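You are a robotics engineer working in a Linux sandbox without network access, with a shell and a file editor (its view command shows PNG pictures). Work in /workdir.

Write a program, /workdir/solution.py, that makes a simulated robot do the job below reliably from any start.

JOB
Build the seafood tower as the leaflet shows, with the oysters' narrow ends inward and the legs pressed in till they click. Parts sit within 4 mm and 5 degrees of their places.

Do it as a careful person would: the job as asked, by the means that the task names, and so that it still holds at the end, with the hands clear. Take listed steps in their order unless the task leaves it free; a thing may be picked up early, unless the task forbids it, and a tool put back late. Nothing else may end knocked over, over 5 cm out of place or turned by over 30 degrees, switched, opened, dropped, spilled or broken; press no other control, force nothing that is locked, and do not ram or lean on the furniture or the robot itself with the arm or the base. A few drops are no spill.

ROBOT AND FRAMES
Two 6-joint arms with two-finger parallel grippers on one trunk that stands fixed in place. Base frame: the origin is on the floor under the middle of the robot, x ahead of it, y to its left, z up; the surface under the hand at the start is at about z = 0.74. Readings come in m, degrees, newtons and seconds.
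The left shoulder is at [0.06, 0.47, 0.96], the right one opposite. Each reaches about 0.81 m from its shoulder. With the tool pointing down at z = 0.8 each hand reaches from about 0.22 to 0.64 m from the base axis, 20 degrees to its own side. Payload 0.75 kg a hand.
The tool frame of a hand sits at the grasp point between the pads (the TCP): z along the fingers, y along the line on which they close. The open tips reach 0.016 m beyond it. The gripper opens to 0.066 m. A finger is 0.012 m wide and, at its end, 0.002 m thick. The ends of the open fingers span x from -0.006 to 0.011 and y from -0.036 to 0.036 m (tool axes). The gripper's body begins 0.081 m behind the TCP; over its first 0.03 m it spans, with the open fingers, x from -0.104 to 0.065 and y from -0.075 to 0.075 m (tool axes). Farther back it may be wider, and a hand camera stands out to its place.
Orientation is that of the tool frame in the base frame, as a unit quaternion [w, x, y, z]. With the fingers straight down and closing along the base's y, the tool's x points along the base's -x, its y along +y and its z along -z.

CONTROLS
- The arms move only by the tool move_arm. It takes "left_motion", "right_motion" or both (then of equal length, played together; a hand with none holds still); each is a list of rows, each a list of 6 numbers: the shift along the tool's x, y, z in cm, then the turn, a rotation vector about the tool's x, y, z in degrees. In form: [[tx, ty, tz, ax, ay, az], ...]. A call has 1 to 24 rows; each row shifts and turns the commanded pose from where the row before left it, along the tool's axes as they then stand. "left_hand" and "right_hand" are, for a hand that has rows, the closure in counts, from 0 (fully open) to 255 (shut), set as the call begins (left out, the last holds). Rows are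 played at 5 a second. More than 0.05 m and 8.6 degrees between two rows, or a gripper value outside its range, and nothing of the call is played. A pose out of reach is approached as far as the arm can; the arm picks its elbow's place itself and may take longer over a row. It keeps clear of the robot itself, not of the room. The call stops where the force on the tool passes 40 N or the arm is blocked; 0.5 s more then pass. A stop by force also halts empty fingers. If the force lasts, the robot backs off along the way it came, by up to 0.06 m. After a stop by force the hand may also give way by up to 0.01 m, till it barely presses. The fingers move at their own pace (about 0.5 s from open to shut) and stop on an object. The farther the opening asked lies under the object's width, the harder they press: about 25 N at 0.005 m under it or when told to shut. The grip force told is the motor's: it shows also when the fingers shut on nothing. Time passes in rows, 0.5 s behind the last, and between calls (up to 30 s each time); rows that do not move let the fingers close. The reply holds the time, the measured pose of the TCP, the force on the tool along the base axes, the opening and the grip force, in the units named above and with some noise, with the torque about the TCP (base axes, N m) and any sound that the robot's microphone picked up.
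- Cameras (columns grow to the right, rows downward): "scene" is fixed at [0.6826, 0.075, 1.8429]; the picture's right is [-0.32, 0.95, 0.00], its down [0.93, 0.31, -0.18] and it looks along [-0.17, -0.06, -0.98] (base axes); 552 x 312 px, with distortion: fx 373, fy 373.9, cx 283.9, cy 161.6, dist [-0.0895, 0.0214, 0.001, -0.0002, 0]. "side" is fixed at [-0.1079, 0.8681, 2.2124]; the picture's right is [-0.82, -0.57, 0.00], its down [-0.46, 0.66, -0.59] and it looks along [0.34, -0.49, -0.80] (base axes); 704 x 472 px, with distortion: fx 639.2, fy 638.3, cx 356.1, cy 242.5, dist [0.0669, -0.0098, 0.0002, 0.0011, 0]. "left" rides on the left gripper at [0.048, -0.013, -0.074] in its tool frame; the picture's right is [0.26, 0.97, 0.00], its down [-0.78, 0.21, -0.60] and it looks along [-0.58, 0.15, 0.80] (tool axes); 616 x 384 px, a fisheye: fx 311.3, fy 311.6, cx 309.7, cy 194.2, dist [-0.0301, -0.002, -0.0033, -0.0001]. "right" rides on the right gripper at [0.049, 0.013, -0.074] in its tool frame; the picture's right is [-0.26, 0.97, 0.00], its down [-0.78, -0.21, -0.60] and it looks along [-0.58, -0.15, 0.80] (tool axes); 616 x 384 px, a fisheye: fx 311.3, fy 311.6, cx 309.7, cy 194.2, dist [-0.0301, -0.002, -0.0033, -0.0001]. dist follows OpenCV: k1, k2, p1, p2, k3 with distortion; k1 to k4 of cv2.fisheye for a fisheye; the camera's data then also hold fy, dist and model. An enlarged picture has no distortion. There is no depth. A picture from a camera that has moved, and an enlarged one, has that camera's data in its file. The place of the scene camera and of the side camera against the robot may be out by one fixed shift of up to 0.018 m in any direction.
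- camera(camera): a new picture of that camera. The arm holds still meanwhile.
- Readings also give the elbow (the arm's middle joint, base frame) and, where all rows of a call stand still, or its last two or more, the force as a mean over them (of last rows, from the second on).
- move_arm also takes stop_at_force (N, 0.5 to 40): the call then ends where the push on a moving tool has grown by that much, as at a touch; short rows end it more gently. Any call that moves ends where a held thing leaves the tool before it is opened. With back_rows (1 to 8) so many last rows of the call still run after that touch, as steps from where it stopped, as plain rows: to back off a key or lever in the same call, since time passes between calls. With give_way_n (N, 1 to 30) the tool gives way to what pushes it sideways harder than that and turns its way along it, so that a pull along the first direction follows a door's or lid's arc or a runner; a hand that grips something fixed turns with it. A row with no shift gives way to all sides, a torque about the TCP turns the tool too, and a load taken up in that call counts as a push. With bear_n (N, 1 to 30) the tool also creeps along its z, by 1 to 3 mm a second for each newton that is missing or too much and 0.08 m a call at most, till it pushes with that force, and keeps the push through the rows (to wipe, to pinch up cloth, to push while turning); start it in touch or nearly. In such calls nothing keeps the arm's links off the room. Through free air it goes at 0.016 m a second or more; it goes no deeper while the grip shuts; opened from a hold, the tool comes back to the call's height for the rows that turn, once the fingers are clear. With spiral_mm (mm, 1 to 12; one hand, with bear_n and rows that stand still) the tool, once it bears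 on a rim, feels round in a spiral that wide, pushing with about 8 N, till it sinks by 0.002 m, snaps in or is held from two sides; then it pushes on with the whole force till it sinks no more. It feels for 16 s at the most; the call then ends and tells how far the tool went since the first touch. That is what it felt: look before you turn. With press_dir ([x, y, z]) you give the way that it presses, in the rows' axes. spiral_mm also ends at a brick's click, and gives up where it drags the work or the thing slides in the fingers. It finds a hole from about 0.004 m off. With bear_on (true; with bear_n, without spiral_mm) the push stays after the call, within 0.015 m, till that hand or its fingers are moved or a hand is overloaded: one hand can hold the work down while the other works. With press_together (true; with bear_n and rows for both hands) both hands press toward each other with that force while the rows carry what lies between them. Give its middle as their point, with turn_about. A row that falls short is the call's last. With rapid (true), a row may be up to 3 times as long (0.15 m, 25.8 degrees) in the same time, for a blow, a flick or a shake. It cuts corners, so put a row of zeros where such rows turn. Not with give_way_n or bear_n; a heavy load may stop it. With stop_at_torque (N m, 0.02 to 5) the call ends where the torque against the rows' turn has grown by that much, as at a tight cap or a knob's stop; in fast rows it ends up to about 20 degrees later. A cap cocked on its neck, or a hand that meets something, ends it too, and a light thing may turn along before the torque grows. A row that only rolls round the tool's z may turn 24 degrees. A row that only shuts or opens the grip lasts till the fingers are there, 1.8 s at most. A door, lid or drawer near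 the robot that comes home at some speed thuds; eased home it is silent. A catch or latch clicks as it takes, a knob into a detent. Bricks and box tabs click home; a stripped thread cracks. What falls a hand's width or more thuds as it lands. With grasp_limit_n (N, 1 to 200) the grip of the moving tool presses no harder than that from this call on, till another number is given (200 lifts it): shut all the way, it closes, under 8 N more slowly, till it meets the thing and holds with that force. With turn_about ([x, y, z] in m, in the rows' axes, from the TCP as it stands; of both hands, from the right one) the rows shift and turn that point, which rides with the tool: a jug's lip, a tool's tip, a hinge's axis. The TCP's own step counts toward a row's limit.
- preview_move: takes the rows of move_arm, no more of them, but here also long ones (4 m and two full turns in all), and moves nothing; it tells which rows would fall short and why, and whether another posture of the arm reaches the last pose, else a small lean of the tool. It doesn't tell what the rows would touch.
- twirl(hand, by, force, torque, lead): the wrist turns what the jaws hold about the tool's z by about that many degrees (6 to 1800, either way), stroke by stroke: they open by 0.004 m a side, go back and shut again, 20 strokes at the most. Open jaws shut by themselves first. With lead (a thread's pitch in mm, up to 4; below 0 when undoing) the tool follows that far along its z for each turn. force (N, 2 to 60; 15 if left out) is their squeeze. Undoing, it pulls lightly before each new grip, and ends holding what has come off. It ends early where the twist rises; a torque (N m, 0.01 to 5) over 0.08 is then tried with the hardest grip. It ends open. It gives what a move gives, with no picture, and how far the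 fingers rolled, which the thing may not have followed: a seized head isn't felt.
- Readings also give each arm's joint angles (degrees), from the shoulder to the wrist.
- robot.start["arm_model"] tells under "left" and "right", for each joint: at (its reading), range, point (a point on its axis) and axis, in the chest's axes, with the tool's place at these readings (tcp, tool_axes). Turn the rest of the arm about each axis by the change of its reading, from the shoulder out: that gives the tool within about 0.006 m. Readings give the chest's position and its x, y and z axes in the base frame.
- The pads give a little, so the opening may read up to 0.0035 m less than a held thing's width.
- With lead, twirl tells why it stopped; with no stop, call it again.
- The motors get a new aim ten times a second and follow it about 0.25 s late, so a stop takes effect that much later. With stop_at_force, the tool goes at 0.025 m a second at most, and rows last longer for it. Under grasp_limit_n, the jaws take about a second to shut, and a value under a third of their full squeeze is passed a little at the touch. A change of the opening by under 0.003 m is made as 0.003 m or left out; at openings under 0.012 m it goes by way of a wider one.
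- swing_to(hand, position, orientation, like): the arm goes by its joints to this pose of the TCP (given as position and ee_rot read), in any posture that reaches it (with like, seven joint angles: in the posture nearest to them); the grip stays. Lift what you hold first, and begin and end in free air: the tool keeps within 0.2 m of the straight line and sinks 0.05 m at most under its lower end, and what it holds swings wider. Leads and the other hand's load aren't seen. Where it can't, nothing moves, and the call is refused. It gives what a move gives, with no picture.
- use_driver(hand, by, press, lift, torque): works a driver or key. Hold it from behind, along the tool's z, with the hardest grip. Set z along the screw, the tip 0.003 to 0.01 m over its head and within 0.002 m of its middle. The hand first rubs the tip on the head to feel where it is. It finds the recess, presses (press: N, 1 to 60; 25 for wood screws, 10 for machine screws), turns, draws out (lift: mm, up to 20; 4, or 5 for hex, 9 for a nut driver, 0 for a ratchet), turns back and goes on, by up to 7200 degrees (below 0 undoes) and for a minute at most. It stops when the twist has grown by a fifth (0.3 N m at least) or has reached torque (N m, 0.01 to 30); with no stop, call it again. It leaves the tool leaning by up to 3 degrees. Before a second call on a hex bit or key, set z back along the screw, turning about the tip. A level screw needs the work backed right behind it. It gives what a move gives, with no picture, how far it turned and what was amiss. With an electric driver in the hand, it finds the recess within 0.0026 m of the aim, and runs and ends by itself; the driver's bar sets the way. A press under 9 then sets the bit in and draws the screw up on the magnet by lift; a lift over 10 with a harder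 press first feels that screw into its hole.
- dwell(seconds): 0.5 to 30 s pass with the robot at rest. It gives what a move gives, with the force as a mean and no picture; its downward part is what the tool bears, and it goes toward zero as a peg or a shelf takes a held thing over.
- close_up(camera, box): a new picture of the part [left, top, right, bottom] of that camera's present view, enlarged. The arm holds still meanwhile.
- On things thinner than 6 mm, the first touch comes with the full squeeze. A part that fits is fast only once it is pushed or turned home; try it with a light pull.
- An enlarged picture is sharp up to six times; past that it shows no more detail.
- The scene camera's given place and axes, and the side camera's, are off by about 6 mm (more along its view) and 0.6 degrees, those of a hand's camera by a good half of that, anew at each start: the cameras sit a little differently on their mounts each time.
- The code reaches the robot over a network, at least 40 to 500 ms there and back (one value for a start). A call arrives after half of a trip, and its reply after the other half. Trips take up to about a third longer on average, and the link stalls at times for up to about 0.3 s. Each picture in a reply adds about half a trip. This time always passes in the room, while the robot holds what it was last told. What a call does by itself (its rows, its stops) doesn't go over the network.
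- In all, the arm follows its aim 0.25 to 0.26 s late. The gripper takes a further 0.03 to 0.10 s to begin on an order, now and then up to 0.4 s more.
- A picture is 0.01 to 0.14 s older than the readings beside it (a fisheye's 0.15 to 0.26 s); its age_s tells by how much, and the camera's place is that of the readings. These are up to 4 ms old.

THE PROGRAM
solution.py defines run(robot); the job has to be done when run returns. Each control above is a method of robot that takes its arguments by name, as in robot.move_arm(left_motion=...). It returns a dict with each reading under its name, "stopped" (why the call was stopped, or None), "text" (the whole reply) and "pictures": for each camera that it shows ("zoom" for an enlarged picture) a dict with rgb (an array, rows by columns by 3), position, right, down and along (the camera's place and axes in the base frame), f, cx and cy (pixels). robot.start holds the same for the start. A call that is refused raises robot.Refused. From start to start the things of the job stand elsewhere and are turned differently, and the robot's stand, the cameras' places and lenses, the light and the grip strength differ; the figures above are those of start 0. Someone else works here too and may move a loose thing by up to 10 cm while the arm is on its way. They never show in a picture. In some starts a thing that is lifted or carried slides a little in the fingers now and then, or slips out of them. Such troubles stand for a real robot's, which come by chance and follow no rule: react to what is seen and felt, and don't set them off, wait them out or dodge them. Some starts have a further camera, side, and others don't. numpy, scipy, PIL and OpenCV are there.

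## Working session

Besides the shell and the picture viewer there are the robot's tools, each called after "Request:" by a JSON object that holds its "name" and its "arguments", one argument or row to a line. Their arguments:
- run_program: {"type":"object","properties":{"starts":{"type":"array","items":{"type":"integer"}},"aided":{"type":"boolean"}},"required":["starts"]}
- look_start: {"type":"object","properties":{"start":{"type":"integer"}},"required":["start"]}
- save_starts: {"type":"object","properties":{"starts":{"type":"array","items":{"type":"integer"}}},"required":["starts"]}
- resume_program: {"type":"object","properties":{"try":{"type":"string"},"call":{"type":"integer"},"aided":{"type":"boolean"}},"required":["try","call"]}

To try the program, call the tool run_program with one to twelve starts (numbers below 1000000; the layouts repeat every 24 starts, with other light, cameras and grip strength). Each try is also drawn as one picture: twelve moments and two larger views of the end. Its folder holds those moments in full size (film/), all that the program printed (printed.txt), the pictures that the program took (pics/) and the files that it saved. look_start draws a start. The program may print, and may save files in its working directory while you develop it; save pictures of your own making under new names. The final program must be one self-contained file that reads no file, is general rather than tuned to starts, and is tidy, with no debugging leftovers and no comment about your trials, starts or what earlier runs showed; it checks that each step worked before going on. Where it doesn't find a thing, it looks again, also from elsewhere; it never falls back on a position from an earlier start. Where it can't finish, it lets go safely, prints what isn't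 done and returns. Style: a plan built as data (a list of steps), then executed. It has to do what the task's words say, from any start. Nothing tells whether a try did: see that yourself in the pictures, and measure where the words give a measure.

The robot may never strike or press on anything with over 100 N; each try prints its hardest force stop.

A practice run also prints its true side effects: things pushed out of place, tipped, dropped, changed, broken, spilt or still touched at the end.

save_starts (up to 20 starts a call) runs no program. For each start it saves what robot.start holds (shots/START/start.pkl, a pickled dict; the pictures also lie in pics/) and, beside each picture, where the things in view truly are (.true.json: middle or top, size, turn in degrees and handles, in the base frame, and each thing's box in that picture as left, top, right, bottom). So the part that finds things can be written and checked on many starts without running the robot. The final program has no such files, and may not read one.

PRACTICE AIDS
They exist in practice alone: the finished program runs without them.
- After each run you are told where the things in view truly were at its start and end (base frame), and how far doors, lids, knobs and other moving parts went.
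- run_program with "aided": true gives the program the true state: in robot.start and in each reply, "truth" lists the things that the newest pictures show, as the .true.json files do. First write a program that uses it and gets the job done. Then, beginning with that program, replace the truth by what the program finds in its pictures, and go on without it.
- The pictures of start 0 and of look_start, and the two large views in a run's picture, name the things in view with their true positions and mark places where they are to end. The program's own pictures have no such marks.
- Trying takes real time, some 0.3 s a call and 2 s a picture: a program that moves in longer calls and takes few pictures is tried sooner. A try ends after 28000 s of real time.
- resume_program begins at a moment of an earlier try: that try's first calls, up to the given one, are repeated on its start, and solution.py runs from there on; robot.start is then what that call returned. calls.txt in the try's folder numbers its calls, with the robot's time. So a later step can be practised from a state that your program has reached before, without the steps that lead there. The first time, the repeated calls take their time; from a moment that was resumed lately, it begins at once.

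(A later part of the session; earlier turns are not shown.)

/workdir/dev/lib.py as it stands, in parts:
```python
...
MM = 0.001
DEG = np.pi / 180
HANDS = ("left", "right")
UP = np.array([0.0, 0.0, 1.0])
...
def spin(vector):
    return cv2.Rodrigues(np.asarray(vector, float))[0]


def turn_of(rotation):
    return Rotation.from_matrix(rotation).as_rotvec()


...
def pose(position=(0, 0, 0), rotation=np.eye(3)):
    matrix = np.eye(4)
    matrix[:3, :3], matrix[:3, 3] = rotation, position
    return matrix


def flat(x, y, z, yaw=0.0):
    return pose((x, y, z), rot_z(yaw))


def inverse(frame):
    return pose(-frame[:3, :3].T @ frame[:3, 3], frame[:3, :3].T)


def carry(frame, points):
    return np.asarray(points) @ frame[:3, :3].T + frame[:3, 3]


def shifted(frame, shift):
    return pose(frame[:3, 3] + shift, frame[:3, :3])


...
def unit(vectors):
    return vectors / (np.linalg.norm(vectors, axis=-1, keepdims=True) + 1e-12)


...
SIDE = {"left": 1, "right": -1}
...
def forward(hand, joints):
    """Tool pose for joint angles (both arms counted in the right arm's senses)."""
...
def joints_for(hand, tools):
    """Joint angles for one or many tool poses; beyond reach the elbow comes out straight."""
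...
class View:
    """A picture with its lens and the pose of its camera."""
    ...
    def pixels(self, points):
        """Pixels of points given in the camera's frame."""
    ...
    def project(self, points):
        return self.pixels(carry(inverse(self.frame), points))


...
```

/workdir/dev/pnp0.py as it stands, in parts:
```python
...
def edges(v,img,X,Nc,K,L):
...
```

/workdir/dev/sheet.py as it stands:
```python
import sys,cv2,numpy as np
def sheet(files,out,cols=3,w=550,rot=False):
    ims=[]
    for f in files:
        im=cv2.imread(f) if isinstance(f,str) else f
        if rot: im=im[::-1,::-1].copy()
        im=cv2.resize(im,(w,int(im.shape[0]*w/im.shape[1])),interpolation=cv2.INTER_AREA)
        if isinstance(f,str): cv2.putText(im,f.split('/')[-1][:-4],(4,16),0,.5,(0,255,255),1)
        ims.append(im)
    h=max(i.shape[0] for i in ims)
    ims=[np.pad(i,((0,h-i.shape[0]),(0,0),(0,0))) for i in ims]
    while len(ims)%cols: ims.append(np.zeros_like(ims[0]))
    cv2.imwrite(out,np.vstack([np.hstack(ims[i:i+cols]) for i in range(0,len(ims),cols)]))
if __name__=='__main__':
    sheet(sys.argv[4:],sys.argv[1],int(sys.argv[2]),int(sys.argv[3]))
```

View /workdir/viz/a.png

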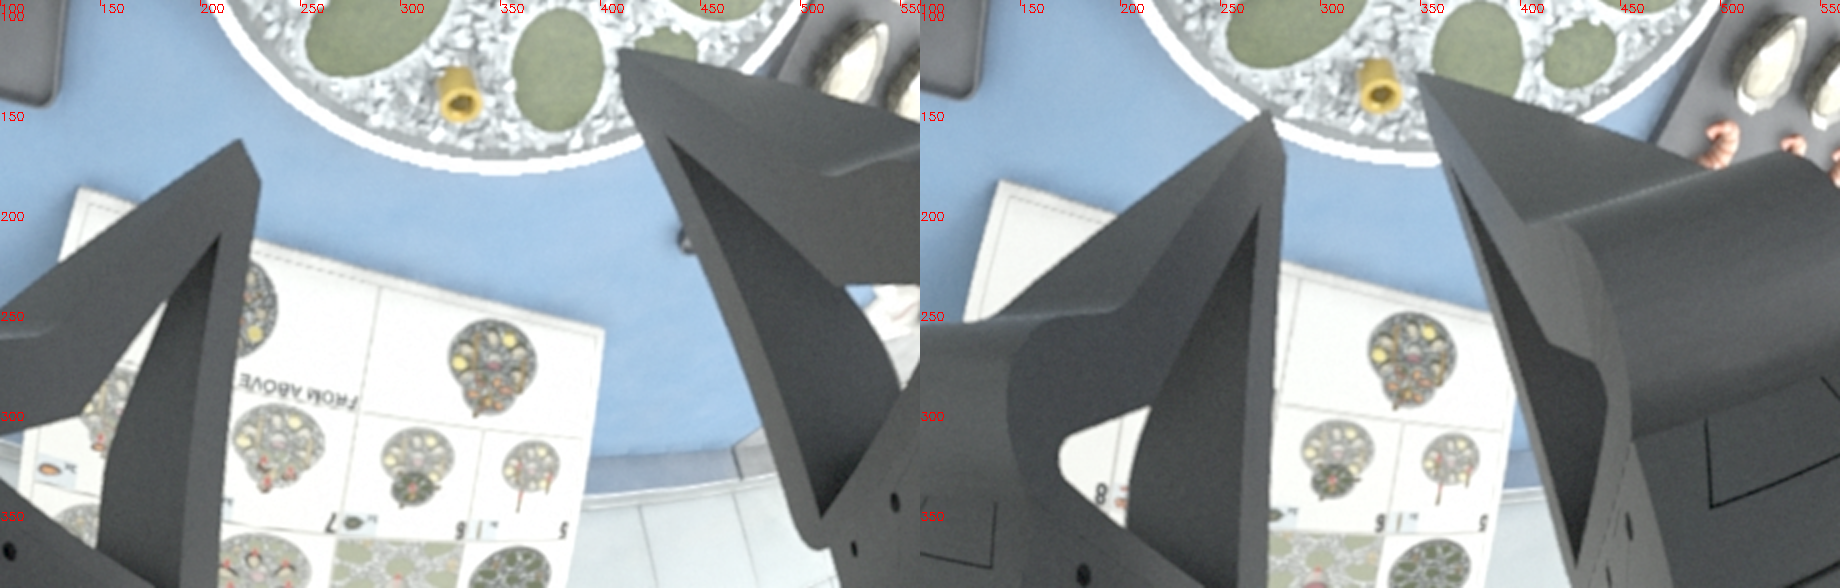

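```bash
cd /workdir; cat > dev/src/p2_fit.py <<'E'

    def on_plane(self, centre, half, step):
        """The picture as seen from straight above on a level square round centre (rows along y)."""
        line = np.arange(-int(half / step), int(half / step) + 1) * step
        x, y = np.meshgrid(centre[0] + line, centre[1] + line)
        uv = self.project(np.stack([x, y, np.full_like(x, centre[2])], -1))
        blur = 0.4 * step * self.focal[0] / np.linalg.norm(self.frame[:3, 3] - centre)
        image = cv2.GaussianBlur(self.image, (0, 0), blur) if blur > 0.6 else self.image
        return sample(image, uv), sample(self.clear, uv) > 0.5, x, y

    def prepare(self, balance, covered=()):
        """Balances the colours and masks out the convex bodies (point sets) that block the view."""
        self.image = cv2.GaussianBlur((self.rgb * balance).astype(np.float32), (0, 0), 0.7)
        self.clear = np.ones(self.rgb.shape[:2], np.float32)
        for body in covered:
            self.cover(body)
        return self

    def cover(self, body):
        local = carry(inverse(self.frame), body)
        local = local[local[:, 2] > 3 * MM]
        if len(local) > 2:
            corners = cv2.convexHull((local[:, :2] / local[:, 2:]).astype(np.float32))[:, 0]
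            share = np.linspace(0, 1, 12)[None, :, None]
            corners = unit(np.c_[corners, np.ones(len(corners))])
            border = (corners[:, None] * (1 - share) + np.roll(corners, -1, 0)[:, None] * share).reshape(-1, 3)
            cv2.fillPoly(self.clear, [np.clip(self.pixels(border), -5000, 5000).round().astype(np.int32)], 0)


def sample(image, uv):
    uv = uv.astype(np.float32)
    return cv2.remap(image, uv[..., 0], uv[..., 1], cv2.INTER_LINEAR, borderValue=0)


def tint(rgb):
    """How red (against green) and how yellow (against blue) colours are, whatever their brightness."""
    red, green, blue = rgb[..., 0], rgb[..., 1], rgb[..., 2]
    level = (red + green + blue) / 3 + 6
    return (red - green) / level, ((red + green) / 2 - blue) / level


# Colours as ranges of (redness, yellowness).
COLOURS = {
    "any": (-9, 9, -9, 9), "grey": (-0.13, 0.13, -0.2, 0.2), "weed": (-0.45, 0.02, 0.07, 1.2),
    "counter": (-0.8, -0.05, -1.4, -0.2), "meat": (-0.06, 0.2, -0.03, 0.55), "shell": (-0.12, 0.16, -0.2, 0.4),
    "prawn": (0.14, 2, 0.05, 1.3), "mussel": (0.1, 1.1, 0.4, 1.6), "lemon": (-0.1, 0.4, 0.35, 1.6),
    "pith": (-0.12, 0.2, -0.05, 0.7), "sauce": (0.18, 1.2, -0.2, 0.5), "brass": (0.04, 0.9, 0.35, 1.7),
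}
# Edges as (weights of R, G, B for a level that drops outward, colour inside, colour outside, least contrast).
EDGES = {
    "bed": ((0, 0, -1), "weed", "any", 0.2), "rim": ((1, 0, -1), "grey", "counter", 0.15),
    "light": ((0.33, 0.33, 0.33), "shell", "any", 0.12), "dark": ((-0.33, -0.33, -0.33), "any", "any", 0.15),
    "meat": ((0.5, 0.5, 0), "meat", "shell", 0.12), "mantle": ((-0.33, -0.33, -0.33), "shell", "shell", 0.12),
    "prawn": ((1, -0.5, -0.5), "prawn", "any", 0.15), "mussel": ((1, 0, -1), "mussel", "any", 0.3),
    "nacre": ((0, 0, -1), "any", "any", 0.2), "peel": ((0.5, 0.5, -1), "lemon", "any", 0.3),
    "pith": ((0, 0, 1), "pith", "lemon", 0.1), "sauce": ((1, -1, 0), "sauce", "any", 0.12),
    "steel": ((0.33, 0.33, 0.33), "grey", "any", 0.12), "lip": ((-0.33, -0.33, -0.33), "any", "grey", 0.12),
    "brass": ((0.7, 0.3, -1), "brass", "any", 0.25), "bore": ((-0.6, -0.4, 0), "any", "brass", 0.15),
}


def is_colour(rgb, name):
    red, yellow = tint(rgb)
    low_red, high_red, low_yellow, high_yellow = COLOURS[name]
    return (red > low_red) & (red < high_red) & (yellow > low_yellow) & (yellow < high_yellow)


# ---------------------------------------------------------------- fitting outlines to pictures

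class Ring:
    """A closed edge that runs anticlockwise. It shows while the camera's outward slope is within limits."""

    def __init__(self, edge, points, slopes=(-9, 9)):
        self.edge, self.points, self.slopes = edge, np.asarray(points, float), slopes
        self.along = unit(np.roll(self.points, -1, 0) - np.roll(self.points, 1, 0))
        self.out = unit(np.cross(self.along, UP))

    def seen_from(self, eye):
        sight = eye - self.points
        slope = (sight * self.out).sum(1) / np.maximum(sight[:, 2], 1e-6)
        shown = (slope > self.slopes[0]) & (slope < self.slopes[1])
        return self.points[shown], self.along[shown], self.out[shown]


class Tube:
    """A round body along a spine; its edges are its two sides as the camera sees them."""

    def __init__(self, edge, spine, radii):
        self.edge, self.points = edge, np.asarray(spine, float)
        self.radii = np.broadcast_to(radii, len(self.points))[:, None]
        self.along = unit(np.gradient(self.points, axis=0))

    def seen_from(self, eye):
        sight = eye - self.points
        side = np.cross(self.along, sight)
        distance = np.linalg.norm(side, axis=1, keepdims=True)
        shown = distance[:, 0] > np.maximum(0.25 * np.linalg.norm(sight, axis=1), 2 * self.radii[:, 0])
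        side, share = unit(side), np.minimum(self.radii / (distance + 1e-9), 1)
        near = np.cross(side, self.along) * share
        out = np.vstack([(near + sign * side * np.sqrt(1 - share ** 2))[shown] for sign in (1, -1)])
        both = np.tile(np.flatnonzero(shown), 2)
        return self.points[both] + out * self.radii[both], self.along[both], out


class Line:
    """A straight edge with the direction that leads out of the body."""

    def __init__(self, edge, start, end, out, count):
        self.edge, self.points = edge, np.linspace(start, end, count)
        self.along = np.tile(unit(np.subtract(end, start)), (count, 1))
        self.out = np.tile(out, (count, 1))

    def seen_from(self, eye):
        return self.points, self.along, self.out


def oval(x, y, z, length, width=None, yaw=0.0, count=32):
    """Points of an ellipse with these half axes."""
    t = np.arange(count) * 2 * np.pi / count
    return carry(flat(x, y, z, yaw), np.c_[length * np.cos(t), (width or length) * np.sin(t), 0 * t])


def find_edges(view, outline, frame, reach):
    """Looks across an outline for its edges. Gives points, their edges' pixels, normals, pixels per metre,
    and how many points were open to view."""
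    local = inverse(view.frame) @ frame
    eye = inverse(local)[:3, 3]
    pieces = [(piece.edge, *piece.seen_from(eye)) for piece in outline]
    kinds = np.concatenate([[edge] * len(points) for edge, points, _, _ in pieces])
    points, along, out = (np.vstack([piece[i] for piece in pieces]) for i in (1, 2, 3))
    if not len(points):
        return points, points[:, :2], points[:, :2], points[:, 0], 0
    inside = carry(local, points)
    uv = view.pixels(inside)
    tangent = view.pixels(carry(local, points + 1e-4 * along)) - uv
    normal = unit(np.c_[tangent[:, 1], -tangent[:, 0]])
    normal *= np.sign(((view.pixels(carry(local, points + 1e-4 * out)) - uv) * normal).sum(1))[:, None]
    scale = view.focal[0] / np.linalg.norm(inside, axis=1)
    span = np.clip(reach * scale, 2.5, 30)
    steps = np.arange(-np.ceil(span.max()) - 2.5, np.ceil(span.max()) + 2.6, 0.5)
    track = uv[:, None] + normal[:, None] * steps[:, None]
    sideways = 0.8 * unit(tangent)[:, None]
    colours = (sample(view.image, track + sideways) + sample(view.image, track - sideways)) / 2
    clear = sample(view.clear, track) > 0.99
    clear = clear[:, :-10] & clear[:, 10:] & (inside[:, 2:] > 0.01)
    steps, inner, outer = steps[5:-5], colours[:, :-10], colours[:, 10:]
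    slope, score = np.zeros((2, *clear.shape))
    for edge in set(kinds):
        rows = kinds == edge
        weights, inner_colour, outer_colour, least = EDGES[edge]
        level = colours[rows] @ np.array(weights, np.float32)
        brightness = (inner[rows] + outer[rows]).mean(-1) / 2 + 10
        slope[rows] = level[:, 3:-7] - level[:, 7:-3]
        score[rows] = (np.sqrt(np.maximum(slope[rows], 0) / brightness)
                       * (level[:, 1:-9] - level[:, 9:-1] > least * brightness)
                       * is_colour(inner[rows], inner_colour) * is_colour(outer[rows], outer_colour))
    peak = np.zeros_like(clear)
    peak[:, 1:-1] = (slope[:, 1:-1] >= slope[:, :-2]) & (slope[:, 1:-1] > slope[:, 2:])
    score *= clear * peak * (np.abs(steps) <= span[:, None]) * np.exp(-0.6 * (steps / span[:, None]) ** 2)
    rows = np.flatnonzero(score.max(1) > 0)
    best = score[rows].argmax(1)
    before, at, after = slope[rows, best - 1], slope[rows, best], slope[rows, best + 1]
    offset = steps[best] + 0.25 * (before - after) / (before - 2 * at + after - 1e-9)
    return (points[rows], uv[rows] + normal[rows] * offset[:, None], normal[rows], scale[rows],
            int(clear[:, len(steps) // 2].sum()))


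class Fit:
    """The pose at which an outline best matches pictures, held near a guess by slack (the likely error
    along and about the guess's axes). share is the part of the visible outline that was matched."""

    def __init__(self, views, outline, guess, slack, reach=6 * MM):
        self.frame, change = guess, np.zeros(6)
        slack = np.r_[np.array(slack[:3]) * MM, np.array(slack[3:]) * DEG]
        reaches = [reach]
        while reaches[-1] > 1.3 * MM:
            reaches.append(reaches[-1] * 0.62)
        for reach in reaches + reaches[-1:]:
            found = [(view, *find_edges(view, outline, self.frame, reach)) for view in views]
            scale = np.concatenate([f[4] for f in found])
            width = np.maximum(reach * scale / 2.5, 1.0)

            def misses(change):
                frame = guess @ pose(change[:3], spin(change[3:]))
                return np.concatenate([((view.project(carry(frame, points)) - uv) * normal).sum(1)
                                       for view, points, uv, normal, _, _ in found])

            miss = misses(change)
            slopes = np.stack([(misses(change + 1e-5 * axis) - miss) / 1e-5 for axis in np.eye(6)], 1)
            for _ in range(4):
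                weight = 1 / (1 + (miss / width) ** 2) ** 2 / (1.5 * width) ** 2
                self.certainty = slopes.T @ (slopes * weight[:, None]) + np.diag(slack ** -2)
                step = -np.linalg.solve(self.certainty, slopes.T @ (weight * miss) + change / slack ** 2)
                change, miss = change + step, miss + slopes @ step
            self.frame = guess @ pose(change[:3], spin(change[3:]))
        self.matched = int((np.abs(miss) < np.maximum(1.2, 0.7 * MM * scale)).sum())
        self.share = self.matched / max(sum(f[5] for f in found), 1)

    def good(self, share=0.5, matched=20):
        return self.share >= share and self.matched >= matched
E
cat > dev/mk.py <<'E'
"""helpers for model building"""
import sys; sys.path.insert(0,'/workdir/dev')
import pickle, numpy as np
for f in ('p1_core','p2_fit','p4_arm'): exec(open(f'/workdir/dev/src/{f}.py').read())
np.set_printoptions(suppress=True, precision=2, linewidth=170)
from sheet import sheet
def rd(o,h):
    w,x,y,z=o[h+'_ee_rot']; return pose(o[h+'_position'],Rotation.from_quat([x,y,z,w]).as_matrix())
def mount(h):
    s=SIDE[h]; R=np.array([[0.2572*s,0.9664,0],[-0.7755,0.2064*s,-0.5967],[-0.5767,0.1535*s,0.8024]]).T
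    u,_,vt=np.linalg.svd(R); return pose([0.0485,-0.0130*s,-0.0737],u@vt)
def truecam(h,frame,x):
    T=frame@inverse(mount(h)); T=shifted(forward(h,joints_for(h,T)+x[:6]),x[6:9]); return T@pose(x[9:12])@mount(h),T
def calib(s,h):
    rows=[r for r in pickle.load(open('/workdir/dev/cal0.pkl','rb'))[s] if r['h']==h]
    def f(x):
        o=[]
        for r in rows:
            C,_=truecam(h,pose(r['pc'],r['Rcam']),x); D=inverse(pose(r['pt'],r['Rt']))@C
            o.append(np.r_[(carry(D,[0,0,.14])-[0,0,.14])*1000,turn_of(D[:3,:3])/DEG*3])
        return np.r_[np.ravel(o),x[:6]*10,x[6:]*30]
    return least_squares(f,np.zeros(12)).x
def draw(view,outline,frame,reach=1.5*MM,k=1):
    im=cv2.resize(view.rgb[:,:,::-1],None,fx=k,fy=k,interpolation=cv2.INTER_CUBIC).copy(); eye=(inverse(frame)@view.frame)[:3,3]
    for pc in outline:
        for u in view.project(carry(frame,pc.seen_from(eye)[0])): cv2.circle(im,tuple(np.clip(np.round(((u+.5)*k-.5)*8),-1e5,1e5).astype(int)),10,(255,0,255),-1,cv2.LINE_AA,3)
    for u in find_edges(view,outline,frame,reach)[1]: cv2.circle(im,tuple(np.round(((u+.5)*k-.5)*8).astype(int)),6,(0,255,0),-1,cv2.LINE_AA,3)
    return im
def objviews(name):
    L=pickle.load(open('/workdir/runs/009_start9/log.pkl','rb')); out=[]; X={}
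    for i,(n,k,o) in enumerate(L):
        if n=='obj' and o[0]==name:
            h=o[1]; X.setdefault(h,None); X[h]=calib(9,h) if X[h] is None else X[h]
            v=View(L[i-1][2]['pictures']['zoom']); v.frame,v.tool=truecam(h,v.frame,X[h]); v.prepare(np.array([1.02,.99,1.0])); out.append(v)
    return out
def refine(views,frames,make,p0,sig,reaches=(3,2,1.2,1,.8,.6),vs=(.4,.4,.4,.1,.1,.1),extra=None):
    """fit model parameters p (mm) and small per-view pose changes"""
    p=np.array(p0,float); n=len(p); d=np.zeros((len(views),6)); sig=np.broadcast_to(sig,n); sc=np.array([MM]*3+[DEG]*3)
    F=lambda i,d:frames[i]@pose(d[i,:3]*MM,spin(d[i,3:]*DEG))
    for reach in reaches:
        obs=[]
        for i,v in enumerate(views):
            eye=(inverse(F(i,d))@v.frame)[:3,3]
            for j,pc in enumerate(make(p)):
                full=pc.points if not isinstance(pc,Tube) else pc.seen_from(eye)[0]
                if not len(pc.seen_from(eye)[0]): continue
                P,uv,nn,s,_=find_edges(v,[pc],F(i,d),reach*MM)
                if len(P): obs.append((i,j,eye,np.linalg.norm(P[:,None]-full[None],axis=2).argmin(1),uv,nn,s,len(full)))
        def f(x):
            m=make(x[:n]); dd=x[n:].reshape(-1,6); o=[]
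            for i,j,eye,idx,uv,nn,s,cnt in obs:
                full=m[j].points if not isinstance(m[j],Tube) else m[j].seen_from(eye)[0]
                if len(full)!=cnt: o.append(np.zeros(len(idx))); continue
                r=((views[i].project(carry(F(i,dd),full[idx]))-uv)*nn).sum(1)/s/MM/(reach*.25)
                o.append(np.sign(r)*np.sqrt(np.log1p(r*r)))
            return np.concatenate(o+[(x[:n]-p0)/sig,(dd/vs).ravel()]+([extra(x[:n])] if extra else []))
        r=least_squares(f,np.r_[p,d.ravel()],max_nfev=5,diff_step=None); p=r.x[:n]; d=r.x[n:].reshape(-1,6)
    print('points',sum(len(o[3]) for o in obs),'rms',np.sqrt(np.mean(r.fun**2))*reach*.25)
    return p,[F(i,d) for i in range(len(views))]
E
cat > dev/m_finger.py <<'E'
from mk import *
L=pickle.load(open('/workdir/runs/007_start9/log.pkl','rb'))
X={h:calib(9,h) for h in HANDS}
for h in HANDS: print(h,X[h][:6]/DEG,X[h][6:]*1000)
views=[];frames=[];keys=[]
for i,(n,k,o) in enumerate(L):
    if n=='camera':
        h=k['camera']; g=L[i-1][2][h+'_finger_gap']
        if g<0.03: continue
        for s in (1,-1):
            v=View(o['pictures'][h]); v.frame=pose(X[h][9:12])@mount(h); v.prepare(np.ones(3)); views.append(v)
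            frames.append(pose([0,s*g/2,0],np.diag([1,s,1.]))); keys.append((h,g,s))
def make(p):
    p=p*MM; A=np.array([p[0],0,p[2]]); B=np.array([p[1],0,p[2]]); C=np.array([p[3],0,p[2]-.04]); D=np.array([p[4],p[5],p[2]]); E_=np.array([p[6],p[7],p[2]-.03])
    return [Line('dark',A*.8+B*.2,A*.2+B*.8,[0,0,1],6),Line('dark',B*.95+C*.05,C,[-1,0,0],14),Line('dark',D*.93+E_*.07,E_,[.7,.7,0],14)]
p,fr=refine(views,frames,make,[5,-5,16,-13,5,2,15,10],5,reaches=(6,4,3,2,1.2,.8),vs=(.15,.15,.15,.1,.1,.1))
print(p)
for h in HANDS:
  for s in (1,-1): print(h,s,np.mean([(f[:3,3]-f0[:3,3])*1000 for f,f0,k in zip(fr,frames,keys) if k[0]==h and k[2]==s],0))
sheet([draw(views[i],make(p),fr[i],k=2)[150:700,150:1100] for i in (0,1,8,15)],'/workdir/viz/a.png',2,700)
E
cd dev; python3 m_finger.py
```

```text
Traceback (most recent call last):
  File "/workdir/dev/m_finger.py", line 1, in <module>
    from mk import *
  File "/workdir/dev/mk.py", line 4, in <module>
    for f in ('p1_core','p2_fit','p4_arm'): exec(open(f'/workdir/dev/src/{f}.py').read())
                                            ~~~~^^^^^^^^^^^^^^^^^^^^^^^^^^^^^^^^^^^^^^^^^
  File "<string>", line 2
    def on_plane(self, centre, half, step):
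IndentationError: unexpected indent
```

View /workdir/viz/a.png

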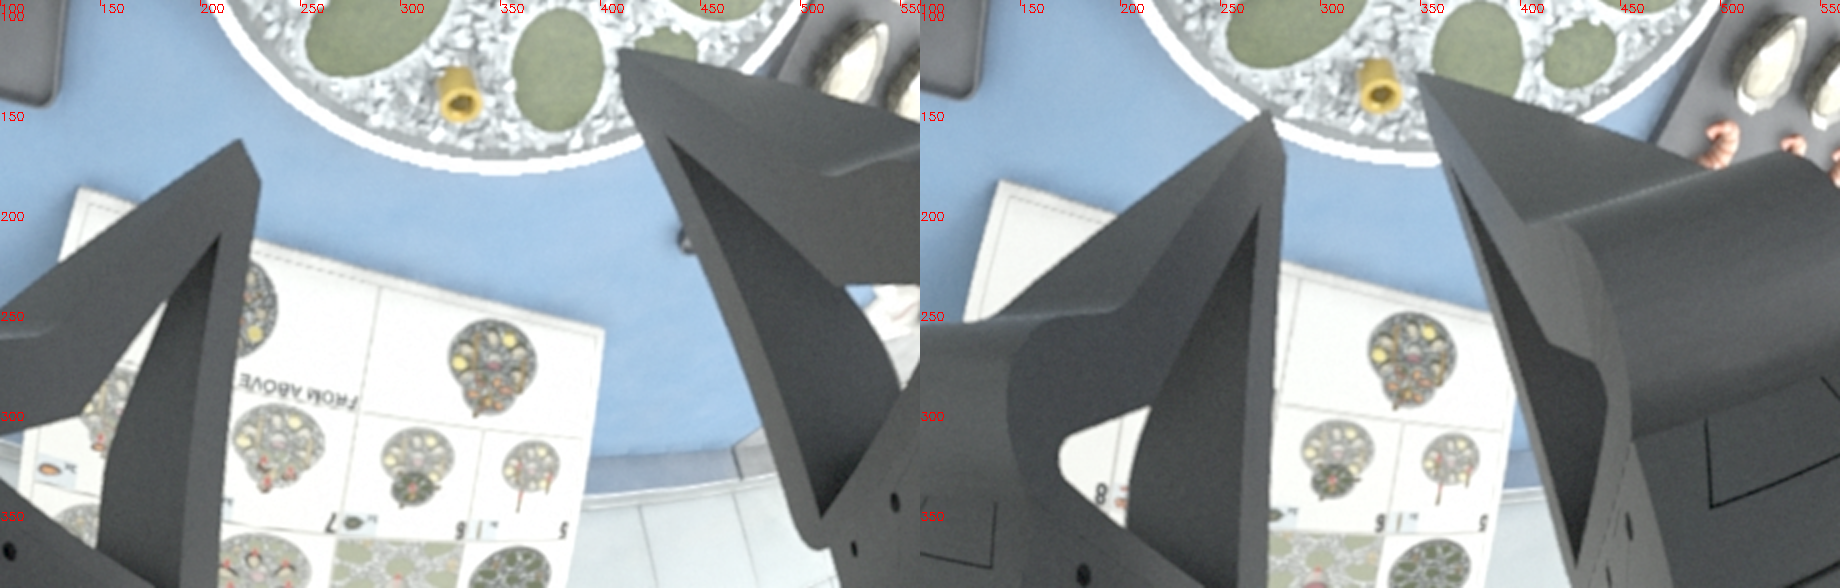

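```bash
cd /workdir; ls; ls dev dev/src runs; wc -l dev/src/*.py dev/*.py
```

```text
dev
pics
runs
shots
solution.py
start0
viz
dev:
cal0.pkl
calfit.py
kin.py
lib.py
m_finger.py
mk.py
pnp0.py
sag.py
sheet.py
src
t1.py
t2.py
t3.py
tri.py
truths.py
vis0.py
x_base.py
x_kin.py

dev/src:
p1_core.py
p2_fit.py
p4_arm.py
rec.py
x_views.py

runs:
003_start0
004_start0
005_start0
006_start4
006_start8
006_start9
007_start9
008_start9
009_start9
  189 dev/src/p1_core.py
  200 dev/src/p2_fit.py
  105 dev/src/p4_arm.py
   17 dev/src/rec.py
   27 dev/src/x_views.py
   35 dev/calfit.py
   73 dev/kin.py
  294 dev/lib.py
   20 dev/m_finger.py
   59 dev/mk.py
   66 dev/pnp0.py
   19 dev/sag.py
   15 dev/sheet.py
    8 dev/t1.py
   15 dev/t2.py
   14 dev/t3.py
    7 dev/tri.py
   16 dev/truths.py
   39 dev/vis0.py
   40 dev/x_base.py
   33 dev/x_kin.py
 1291 total
```

```bash
cd /workdir/dev; cat src/p1_core.py src/p2_fit.py
```

```text
"""Builds the seafood tower of the leaflet with two soft-jointed arms and their hand cameras."""
import cv2
import numpy as np
from scipy.optimize import least_squares
from scipy.spatial.transform import Rotation

MM = 0.001
DEG = np.pi / 180
HANDS = ("left", "right")
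UP = np.array([0.0, 0.0, 1.0])


class Trouble(Exception):
    """A step went wrong in a way that looking again may mend."""


# ---------------------------------------------------------------- geometry

def spin(vector):
    return cv2.Rodrigues(np.asarray(vector, float))[0]


def turn_of(rotation):
    return Rotation.from_matrix(rotation).as_rotvec()


def rot_x(angle):
    return spin([angle, 0, 0])


def rot_y(angle):
    return spin([0, angle, 0])


def rot_z(angle):
    return spin([0, 0, angle])


def pose(position=(0, 0, 0), rotation=np.eye(3)):
    matrix = np.eye(4)
    matrix[:3, :3], matrix[:3, 3] = rotation, position
    return matrix


def flat(x, y, z, yaw=0.0):
    return pose((x, y, z), rot_z(yaw))


def inverse(frame):
    return pose(-frame[:3, :3].T @ frame[:3, 3], frame[:3, :3].T)


def carry(frame, points):
    return np.asarray(points) @ frame[:3, :3].T + frame[:3, 3]


def shifted(frame, shift):
    return pose(frame[:3, 3] + shift, frame[:3, :3])


def raised(frame, height):
    return shifted(frame, height * UP)


def yaw_of(frame):
    return np.arctan2(frame[1, 0] - frame[0, 1], frame[0, 0] + frame[1, 1])


def tilt_of(frame):
    return np.arccos(np.clip(frame[2, 2], -1, 1))


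def levelled(frame):
    return flat(*frame[:3, 3], yaw_of(frame))


def apart(a, b):
    return np.linalg.norm(a[:2, 3] - b[:2, 3])


def wrap(angle, period=2 * np.pi):
    return (angle + period / 2) % period - period / 2


def unit(vectors):
    return vectors / (np.linalg.norm(vectors, axis=-1, keepdims=True) + 1e-12)


def downward(heading, pitch=0.0, roll=0.0):
    """Fingers down, then tipped by pitch toward the heading and by roll across it."""
    return rot_z(heading) @ rot_x(roll) @ rot_y(-pitch) @ np.diag([-1.0, 1.0, -1.0])


# ---------------------------------------------------------------- kinematics

UPPER_ARM, FOREARM, HAND_LENGTH = np.hypot(0.3, 0.06), 0.3, 0.1997
ELBOW_OFFSET = np.arctan2(0.06, 0.3)
SHOULDER = {"left": np.array([0.06, 0.47, 0.96]), "right": np.array([0.06, -0.47, 0.96])}
SIDE = {"left": 1, "right": -1}
JOINT_LOW = np.array([-170, -100, 24, -170, 12, -168]) * DEG
JOINT_HIGH = np.array([170, 68, 172, 170, 122, 168]) * DEG


def forward(hand, joints):
    """Tool pose for joint angles (both arms counted in the right arm's senses)."""
    waist = rot_z(joints[0])
    elbow = SHOULDER[hand] + waist @ rot_y(joints[1] + ELBOW_OFFSET)[:, 2] * UPPER_ARM
    forearm = waist @ rot_y(joints[1] + joints[2])
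    tool = forearm @ rot_z(joints[3]) @ rot_y(joints[4]) @ rot_z(joints[5])
    return pose(elbow + forearm[:, 2] * FOREARM + tool[:, 2] * HAND_LENGTH, tool)


def wrist_of(tools):
    return tools[..., :3, 3] - tools[..., :3, 2] * HAND_LENGTH


def joints_for(hand, tools):
    """Joint angles for one or many tool poses; beyond reach the elbow comes out straight."""
    wrist = wrist_of(tools) - SHOULDER[hand]
    cosine = ((wrist ** 2).sum(-1) - UPPER_ARM ** 2 - FOREARM ** 2) / (2 * UPPER_ARM * FOREARM)
    bend = np.arccos(np.clip(cosine, -1, 1))
    waist = np.arctan2(wrist[..., 1], wrist[..., 0])
    lean = (np.arctan2(np.hypot(wrist[..., 0], wrist[..., 1]), wrist[..., 2])
            - np.arctan2(FOREARM * np.sin(bend), UPPER_ARM + FOREARM * np.cos(bend)))
    cw, sw, cf, sf = np.cos(waist), np.sin(waist), np.cos(lean + bend), np.sin(lean + bend)
    back = np.stack([np.stack([cw * cf, sw * cf, -sf], -1), np.stack([-sw, cw, 0 * cw], -1),
                     np.stack([cw * sf, sw * sf, cf], -1)], -2)
    m = back @ tools[..., :3, :3]
    return np.stack([waist, lean - ELBOW_OFFSET, bend + ELBOW_OFFSET, np.arctan2(m[..., 1, 2], m[..., 0, 2]),
                     np.arccos(np.clip(m[..., 2, 2], -1, 1)), np.arctan2(m[..., 2, 1], -m[..., 2, 0])], -1)


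def bearing(hand, point):
    return np.arctan2(point[1] - SHOULDER[hand][1], point[0] - SHOULDER[hand][0])


def glide(start, end, step, long_way=False):
    """Eased poses from start to end; the wrist goes straight and the turn is about the vertical."""
    change = end[:3, :3] @ start[:3, :3].T
    swing = yaw_of(change)
    tip = turn_of(rot_z(-swing) @ change)
    if long_way:
        swing -= np.sign(swing) * 2 * np.pi
    length = max(np.linalg.norm(end[:3, 3] - start[:3, 3]), np.linalg.norm(wrist_of(end) - wrist_of(start)))
    length += abs(swing) * HAND_LENGTH * np.hypot(*start[:2, 2])
    count = int(np.hypot(length / step, np.hypot(swing, np.linalg.norm(tip)) / (7 * DEG))) + 1
    speeds = np.minimum(np.minimum(np.arange(count + 2) + 1, np.arange(count + 2)[::-1] + 1), 3)
    poses = []
    for share in np.cumsum(speeds) / speeds.sum():
        rotation = rot_z(swing * share) @ spin(tip * share) @ start[:3, :3]
        wrist = wrist_of(start) * (1 - share) + wrist_of(end) * share
        poses.append(pose(wrist + rotation[:, 2] * HAND_LENGTH, rotation))
    return poses


# ---------------------------------------------------------------- cameras

class View:
    """A picture with its lens and the pose of its camera."""

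    def __init__(self, picture):
        self.rgb = picture["rgb"]
        u, _, vt = np.linalg.svd(np.array([picture["right"], picture["down"], picture["along"]], float).T)
        self.frame = pose(picture["position"], u @ vt)
        self.focal = np.array([picture["f"], picture.get("fy", picture["f"])], float)
        self.centre = np.array([picture["cx"], picture["cy"]], float)
        self.dist = picture.get("dist")
        self.fisheye = picture.get("model") == "fisheye"

    def pixels(self, points):
        """Pixels of points given in the camera's frame."""
        k = self.dist
        if self.fisheye:
            radius = np.hypot(points[..., 0], points[..., 1]) + 1e-12
            angle = np.arctan2(radius, points[..., 2])
            t = angle * angle
            xy = points[..., :2] * (angle * (1 + t * (k[0] + t * (k[1] + t * (k[2] + t * k[3])))) / radius)[..., None]
        else:
            xy = points[..., :2] / np.maximum(points[..., 2:], 1e-3)
            if k is not None:
                x, y = xy[..., 0], xy[..., 1]
                t = np.minimum(x * x + y * y, 2.0)
                gain = 1 + t * (k[0] + t * (k[1] + t * k[4]))
                xy = np.stack([x * gain + 2 * k[2] * x * y + k[3] * (t + 2 * x * x),
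                               y * gain + k[2] * (t + 2 * y * y) + 2 * k[3] * x * y], -1)
        return xy * self.focal + self.centre

    def project(self, points):
        return self.pixels(carry(inverse(self.frame), points))

    def on_plane(self, centre, half, step):
        """The picture as seen from straight above on a level square round centre (rows along y)."""
        line = np.arange(-int(half / step), int(half / step) + 1) * step
        x, y = np.meshgrid(centre[0] + line, centre[1] + line)
        uv = self.project(np.stack([x, y, np.full_like(x, centre[2])], -1))
        blur = 0.4 * step * self.focal[0] / np.linalg.norm(self.frame[:3, 3] - centre)
        image = cv2.GaussianBlur(self.image, (0, 0), blur) if blur > 0.6 else self.image
        return sample(image, uv), sample(self.clear, uv) > 0.5, x, y

    def prepare(self, balance, covered=()):
        """Balances the colours and masks out the convex bodies (point sets) that block the view."""
        self.image = cv2.GaussianBlur((self.rgb * balance).astype(np.float32), (0, 0), 0.7)
        self.clear = np.ones(self.rgb.shape[:2], np.float32)
        for body in covered:
            self.cover(body)
        return self

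    def cover(self, body):
        local = carry(inverse(self.frame), body)
        local = local[local[:, 2] > 3 * MM]
        if len(local) > 2:
            corners = cv2.convexHull((local[:, :2] / local[:, 2:]).astype(np.float32))[:, 0]
            share = np.linspace(0, 1, 12)[None, :, None]
            corners = unit(np.c_[corners, np.ones(len(corners))])
            border = (corners[:, None] * (1 - share) + np.roll(corners, -1, 0)[:, None] * share).reshape(-1, 3)
            cv2.fillPoly(self.clear, [np.clip(self.pixels(border), -5000, 5000).round().astype(np.int32)], 0)


def sample(image, uv):
    uv = uv.astype(np.float32)
    return cv2.remap(image, uv[..., 0], uv[..., 1], cv2.INTER_LINEAR, borderValue=0)


def tint(rgb):
    """How red (against green) and how yellow (against blue) colours are, whatever their brightness."""
    red, green, blue = rgb[..., 0], rgb[..., 1], rgb[..., 2]
    level = (red + green + blue) / 3 + 6
    return (red - green) / level, ((red + green) / 2 - blue) / level


# Colours as ranges of (redness, yellowness).
COLOURS = {
    "any": (-9, 9, -9, 9), "grey": (-0.13, 0.13, -0.2, 0.2), "weed": (-0.45, 0.02, 0.07, 1.2),
    "counter": (-0.8, -0.05, -1.4, -0.2), "meat": (-0.06, 0.2, -0.03, 0.55), "shell": (-0.12, 0.16, -0.2, 0.4),
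    "prawn": (0.14, 2, 0.05, 1.3), "mussel": (0.1, 1.1, 0.4, 1.6), "lemon": (-0.1, 0.4, 0.35, 1.6),
    "pith": (-0.12, 0.2, -0.05, 0.7), "sauce": (0.18, 1.2, -0.2, 0.5), "brass": (0.04, 0.9, 0.35, 1.7),
}
# Edges as (weights of R, G, B for a level that drops outward, colour inside, colour outside, least contrast).
EDGES = {
    "bed": ((0, 0, -1), "weed", "any", 0.2), "rim": ((1, 0, -1), "grey", "counter", 0.15),
    "light": ((0.33, 0.33, 0.33), "shell", "any", 0.12), "dark": ((-0.33, -0.33, -0.33), "any", "any", 0.15),
    "meat": ((0.5, 0.5, 0), "meat", "shell", 0.12), "mantle": ((-0.33, -0.33, -0.33), "shell", "shell", 0.12),
    "prawn": ((1, -0.5, -0.5), "prawn", "any", 0.15), "mussel": ((1, 0, -1), "mussel", "any", 0.3),
    "nacre": ((0, 0, -1), "any", "any", 0.2), "peel": ((0.5, 0.5, -1), "lemon", "any", 0.3),
    "pith": ((0, 0, 1), "pith", "lemon", 0.1), "sauce": ((1, -1, 0), "sauce", "any", 0.12),
    "steel": ((0.33, 0.33, 0.33), "grey", "any", 0.12), "lip": ((-0.33, -0.33, -0.33), "any", "grey", 0.12),
    "brass": ((0.7, 0.3, -1), "brass", "any", 0.25), "bore": ((-0.6, -0.4, 0), "any", "brass", 0.15),
}


def is_colour(rgb, name):
    red, yellow = tint(rgb)
    low_red, high_red, low_yellow, high_yellow = COLOURS[name]
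    return (red > low_red) & (red < high_red) & (yellow > low_yellow) & (yellow < high_yellow)


# ---------------------------------------------------------------- fitting outlines to pictures

class Ring:
    """A closed edge that runs anticlockwise. It shows while the camera's outward slope is within limits."""

    def __init__(self, edge, points, slopes=(-9, 9)):
        self.edge, self.points, self.slopes = edge, np.asarray(points, float), slopes
        self.along = unit(np.roll(self.points, -1, 0) - np.roll(self.points, 1, 0))
        self.out = unit(np.cross(self.along, UP))

    def seen_from(self, eye):
        sight = eye - self.points
        slope = (sight * self.out).sum(1) / np.maximum(sight[:, 2], 1e-6)
        shown = (slope > self.slopes[0]) & (slope < self.slopes[1])
        return self.points[shown], self.along[shown], self.out[shown]


class Tube:
    """A round body along a spine; its edges are its two sides as the camera sees them."""

    def __init__(self, edge, spine, radii):
        self.edge, self.points = edge, np.asarray(spine, float)
        self.radii = np.broadcast_to(radii, len(self.points))[:, None]
        self.along = unit(np.gradient(self.points, axis=0))

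    def seen_from(self, eye):
        sight = eye - self.points
        side = np.cross(self.along, sight)
        distance = np.linalg.norm(side, axis=1, keepdims=True)
        shown = distance[:, 0] > np.maximum(0.25 * np.linalg.norm(sight, axis=1), 2 * self.radii[:, 0])
        side, share = unit(side), np.minimum(self.radii / (distance + 1e-9), 1)
        near = np.cross(side, self.along) * share
        out = np.vstack([(near + sign * side * np.sqrt(1 - share ** 2))[shown] for sign in (1, -1)])
        both = np.tile(np.flatnonzero(shown), 2)
        return self.points[both] + out * self.radii[both], self.along[both], out


class Line:
    """A straight edge with the direction that leads out of the body."""

    def __init__(self, edge, start, end, out, count):
        self.edge, self.points = edge, np.linspace(start, end, count)
        self.along = np.tile(unit(np.subtract(end, start)), (count, 1))
        self.out = np.tile(out, (count, 1))

    def seen_from(self, eye):
        return self.points, self.along, self.out


def oval(x, y, z, length, width=None, yaw=0.0, count=32):
    """Points of an ellipse with these half axes."""
    t = np.arange(count) * 2 * np.pi / count
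    return carry(flat(x, y, z, yaw), np.c_[length * np.cos(t), (width or length) * np.sin(t), 0 * t])


def find_edges(view, outline, frame, reach):
    """Looks across an outline for its edges. Gives points, their edges' pixels, normals, pixels per metre,
    and how many points were open to view."""
    local = inverse(view.frame) @ frame
    eye = inverse(local)[:3, 3]
    pieces = [(piece.edge, *piece.seen_from(eye)) for piece in outline]
    kinds = np.concatenate([[edge] * len(points) for edge, points, _, _ in pieces])
    points, along, out = (np.vstack([piece[i] for piece in pieces]) for i in (1, 2, 3))
    if not len(points):
        return points, points[:, :2], points[:, :2], points[:, 0], 0
    inside = carry(local, points)
    uv = view.pixels(inside)
    tangent = view.pixels(carry(local, points + 1e-4 * along)) - uv
    normal = unit(np.c_[tangent[:, 1], -tangent[:, 0]])
    normal *= np.sign(((view.pixels(carry(local, points + 1e-4 * out)) - uv) * normal).sum(1))[:, None]
    scale = view.focal[0] / np.linalg.norm(inside, axis=1)
    span = np.clip(reach * scale, 2.5, 30)
    steps = np.arange(-np.ceil(span.max()) - 2.5, np.ceil(span.max()) + 2.6, 0.5)
    track = uv[:, None] + normal[:, None] * steps[:, None]
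    sideways = 0.8 * unit(tangent)[:, None]
    colours = (sample(view.image, track + sideways) + sample(view.image, track - sideways)) / 2
    clear = sample(view.clear, track) > 0.99
    clear = clear[:, :-10] & clear[:, 10:] & (inside[:, 2:] > 0.01)
    steps, inner, outer = steps[5:-5], colours[:, :-10], colours[:, 10:]
    slope, score = np.zeros((2, *clear.shape))
    for edge in set(kinds):
        rows = kinds == edge
        weights, inner_colour, outer_colour, least = EDGES[edge]
        level = colours[rows] @ np.array(weights, np.float32)
        brightness = (inner[rows] + outer[rows]).mean(-1) / 2 + 10
        slope[rows] = level[:, 3:-7] - level[:, 7:-3]
        score[rows] = (np.sqrt(np.maximum(slope[rows], 0) / brightness)
                       * (level[:, 1:-9] - level[:, 9:-1] > least * brightness)
                       * is_colour(inner[rows], inner_colour) * is_colour(outer[rows], outer_colour))
    peak = np.zeros_like(clear)
    peak[:, 1:-1] = (slope[:, 1:-1] >= slope[:, :-2]) & (slope[:, 1:-1] > slope[:, 2:])
    score *= clear * peak * (np.abs(steps) <= span[:, None]) * np.exp(-0.6 * (steps / span[:, None]) ** 2)
    rows = np.flatnonzero(score.max(1) > 0)
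    best = score[rows].argmax(1)
    before, at, after = slope[rows, best - 1], slope[rows, best], slope[rows, best + 1]
    offset = steps[best] + 0.25 * (before - after) / (before - 2 * at + after - 1e-9)
    return (points[rows], uv[rows] + normal[rows] * offset[:, None], normal[rows], scale[rows],
            int(clear[:, len(steps) // 2].sum()))


class Fit:
    """The pose at which an outline best matches pictures, held near a guess by slack (the likely error
    along and about the guess's axes). share is the part of the visible outline that was matched."""

    def __init__(self, views, outline, guess, slack, reach=6 * MM):
        self.frame, change = guess, np.zeros(6)
        slack = np.r_[np.array(slack[:3]) * MM, np.array(slack[3:]) * DEG]
        reaches = [reach]
        while reaches[-1] > 1.3 * MM:
            reaches.append(reaches[-1] * 0.62)
        for reach in reaches + reaches[-1:]:
            found = [(view, *find_edges(view, outline, self.frame, reach)) for view in views]
            scale = np.concatenate([f[4] for f in found])
            width = np.maximum(reach * scale / 2.5, 1.0)

            def misses(change):
                frame = guess @ pose(change[:3], spin(change[3:]))
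                return np.concatenate([((view.project(carry(frame, points)) - uv) * normal).sum(1)
                                       for view, points, uv, normal, _, _ in found])

            miss = misses(change)
            slopes = np.stack([(misses(change + 1e-5 * axis) - miss) / 1e-5 for axis in np.eye(6)], 1)
            for _ in range(4):
                weight = 1 / (1 + (miss / width) ** 2) ** 2 / (1.5 * width) ** 2
                self.certainty = slopes.T @ (slopes * weight[:, None]) + np.diag(slack ** -2)
                step = -np.linalg.solve(self.certainty, slopes.T @ (weight * miss) + change / slack ** 2)
                change, miss = change + step, miss + slopes @ step
            self.frame = guess @ pose(change[:3], spin(change[3:]))
        self.matched = int((np.abs(miss) < np.maximum(1.2, 0.7 * MM * scale)).sum())
        self.share = self.matched / max(sum(f[5] for f in found), 1)

    def good(self, share=0.5, matched=20):
        return self.share >= share and self.matched >= matched
```

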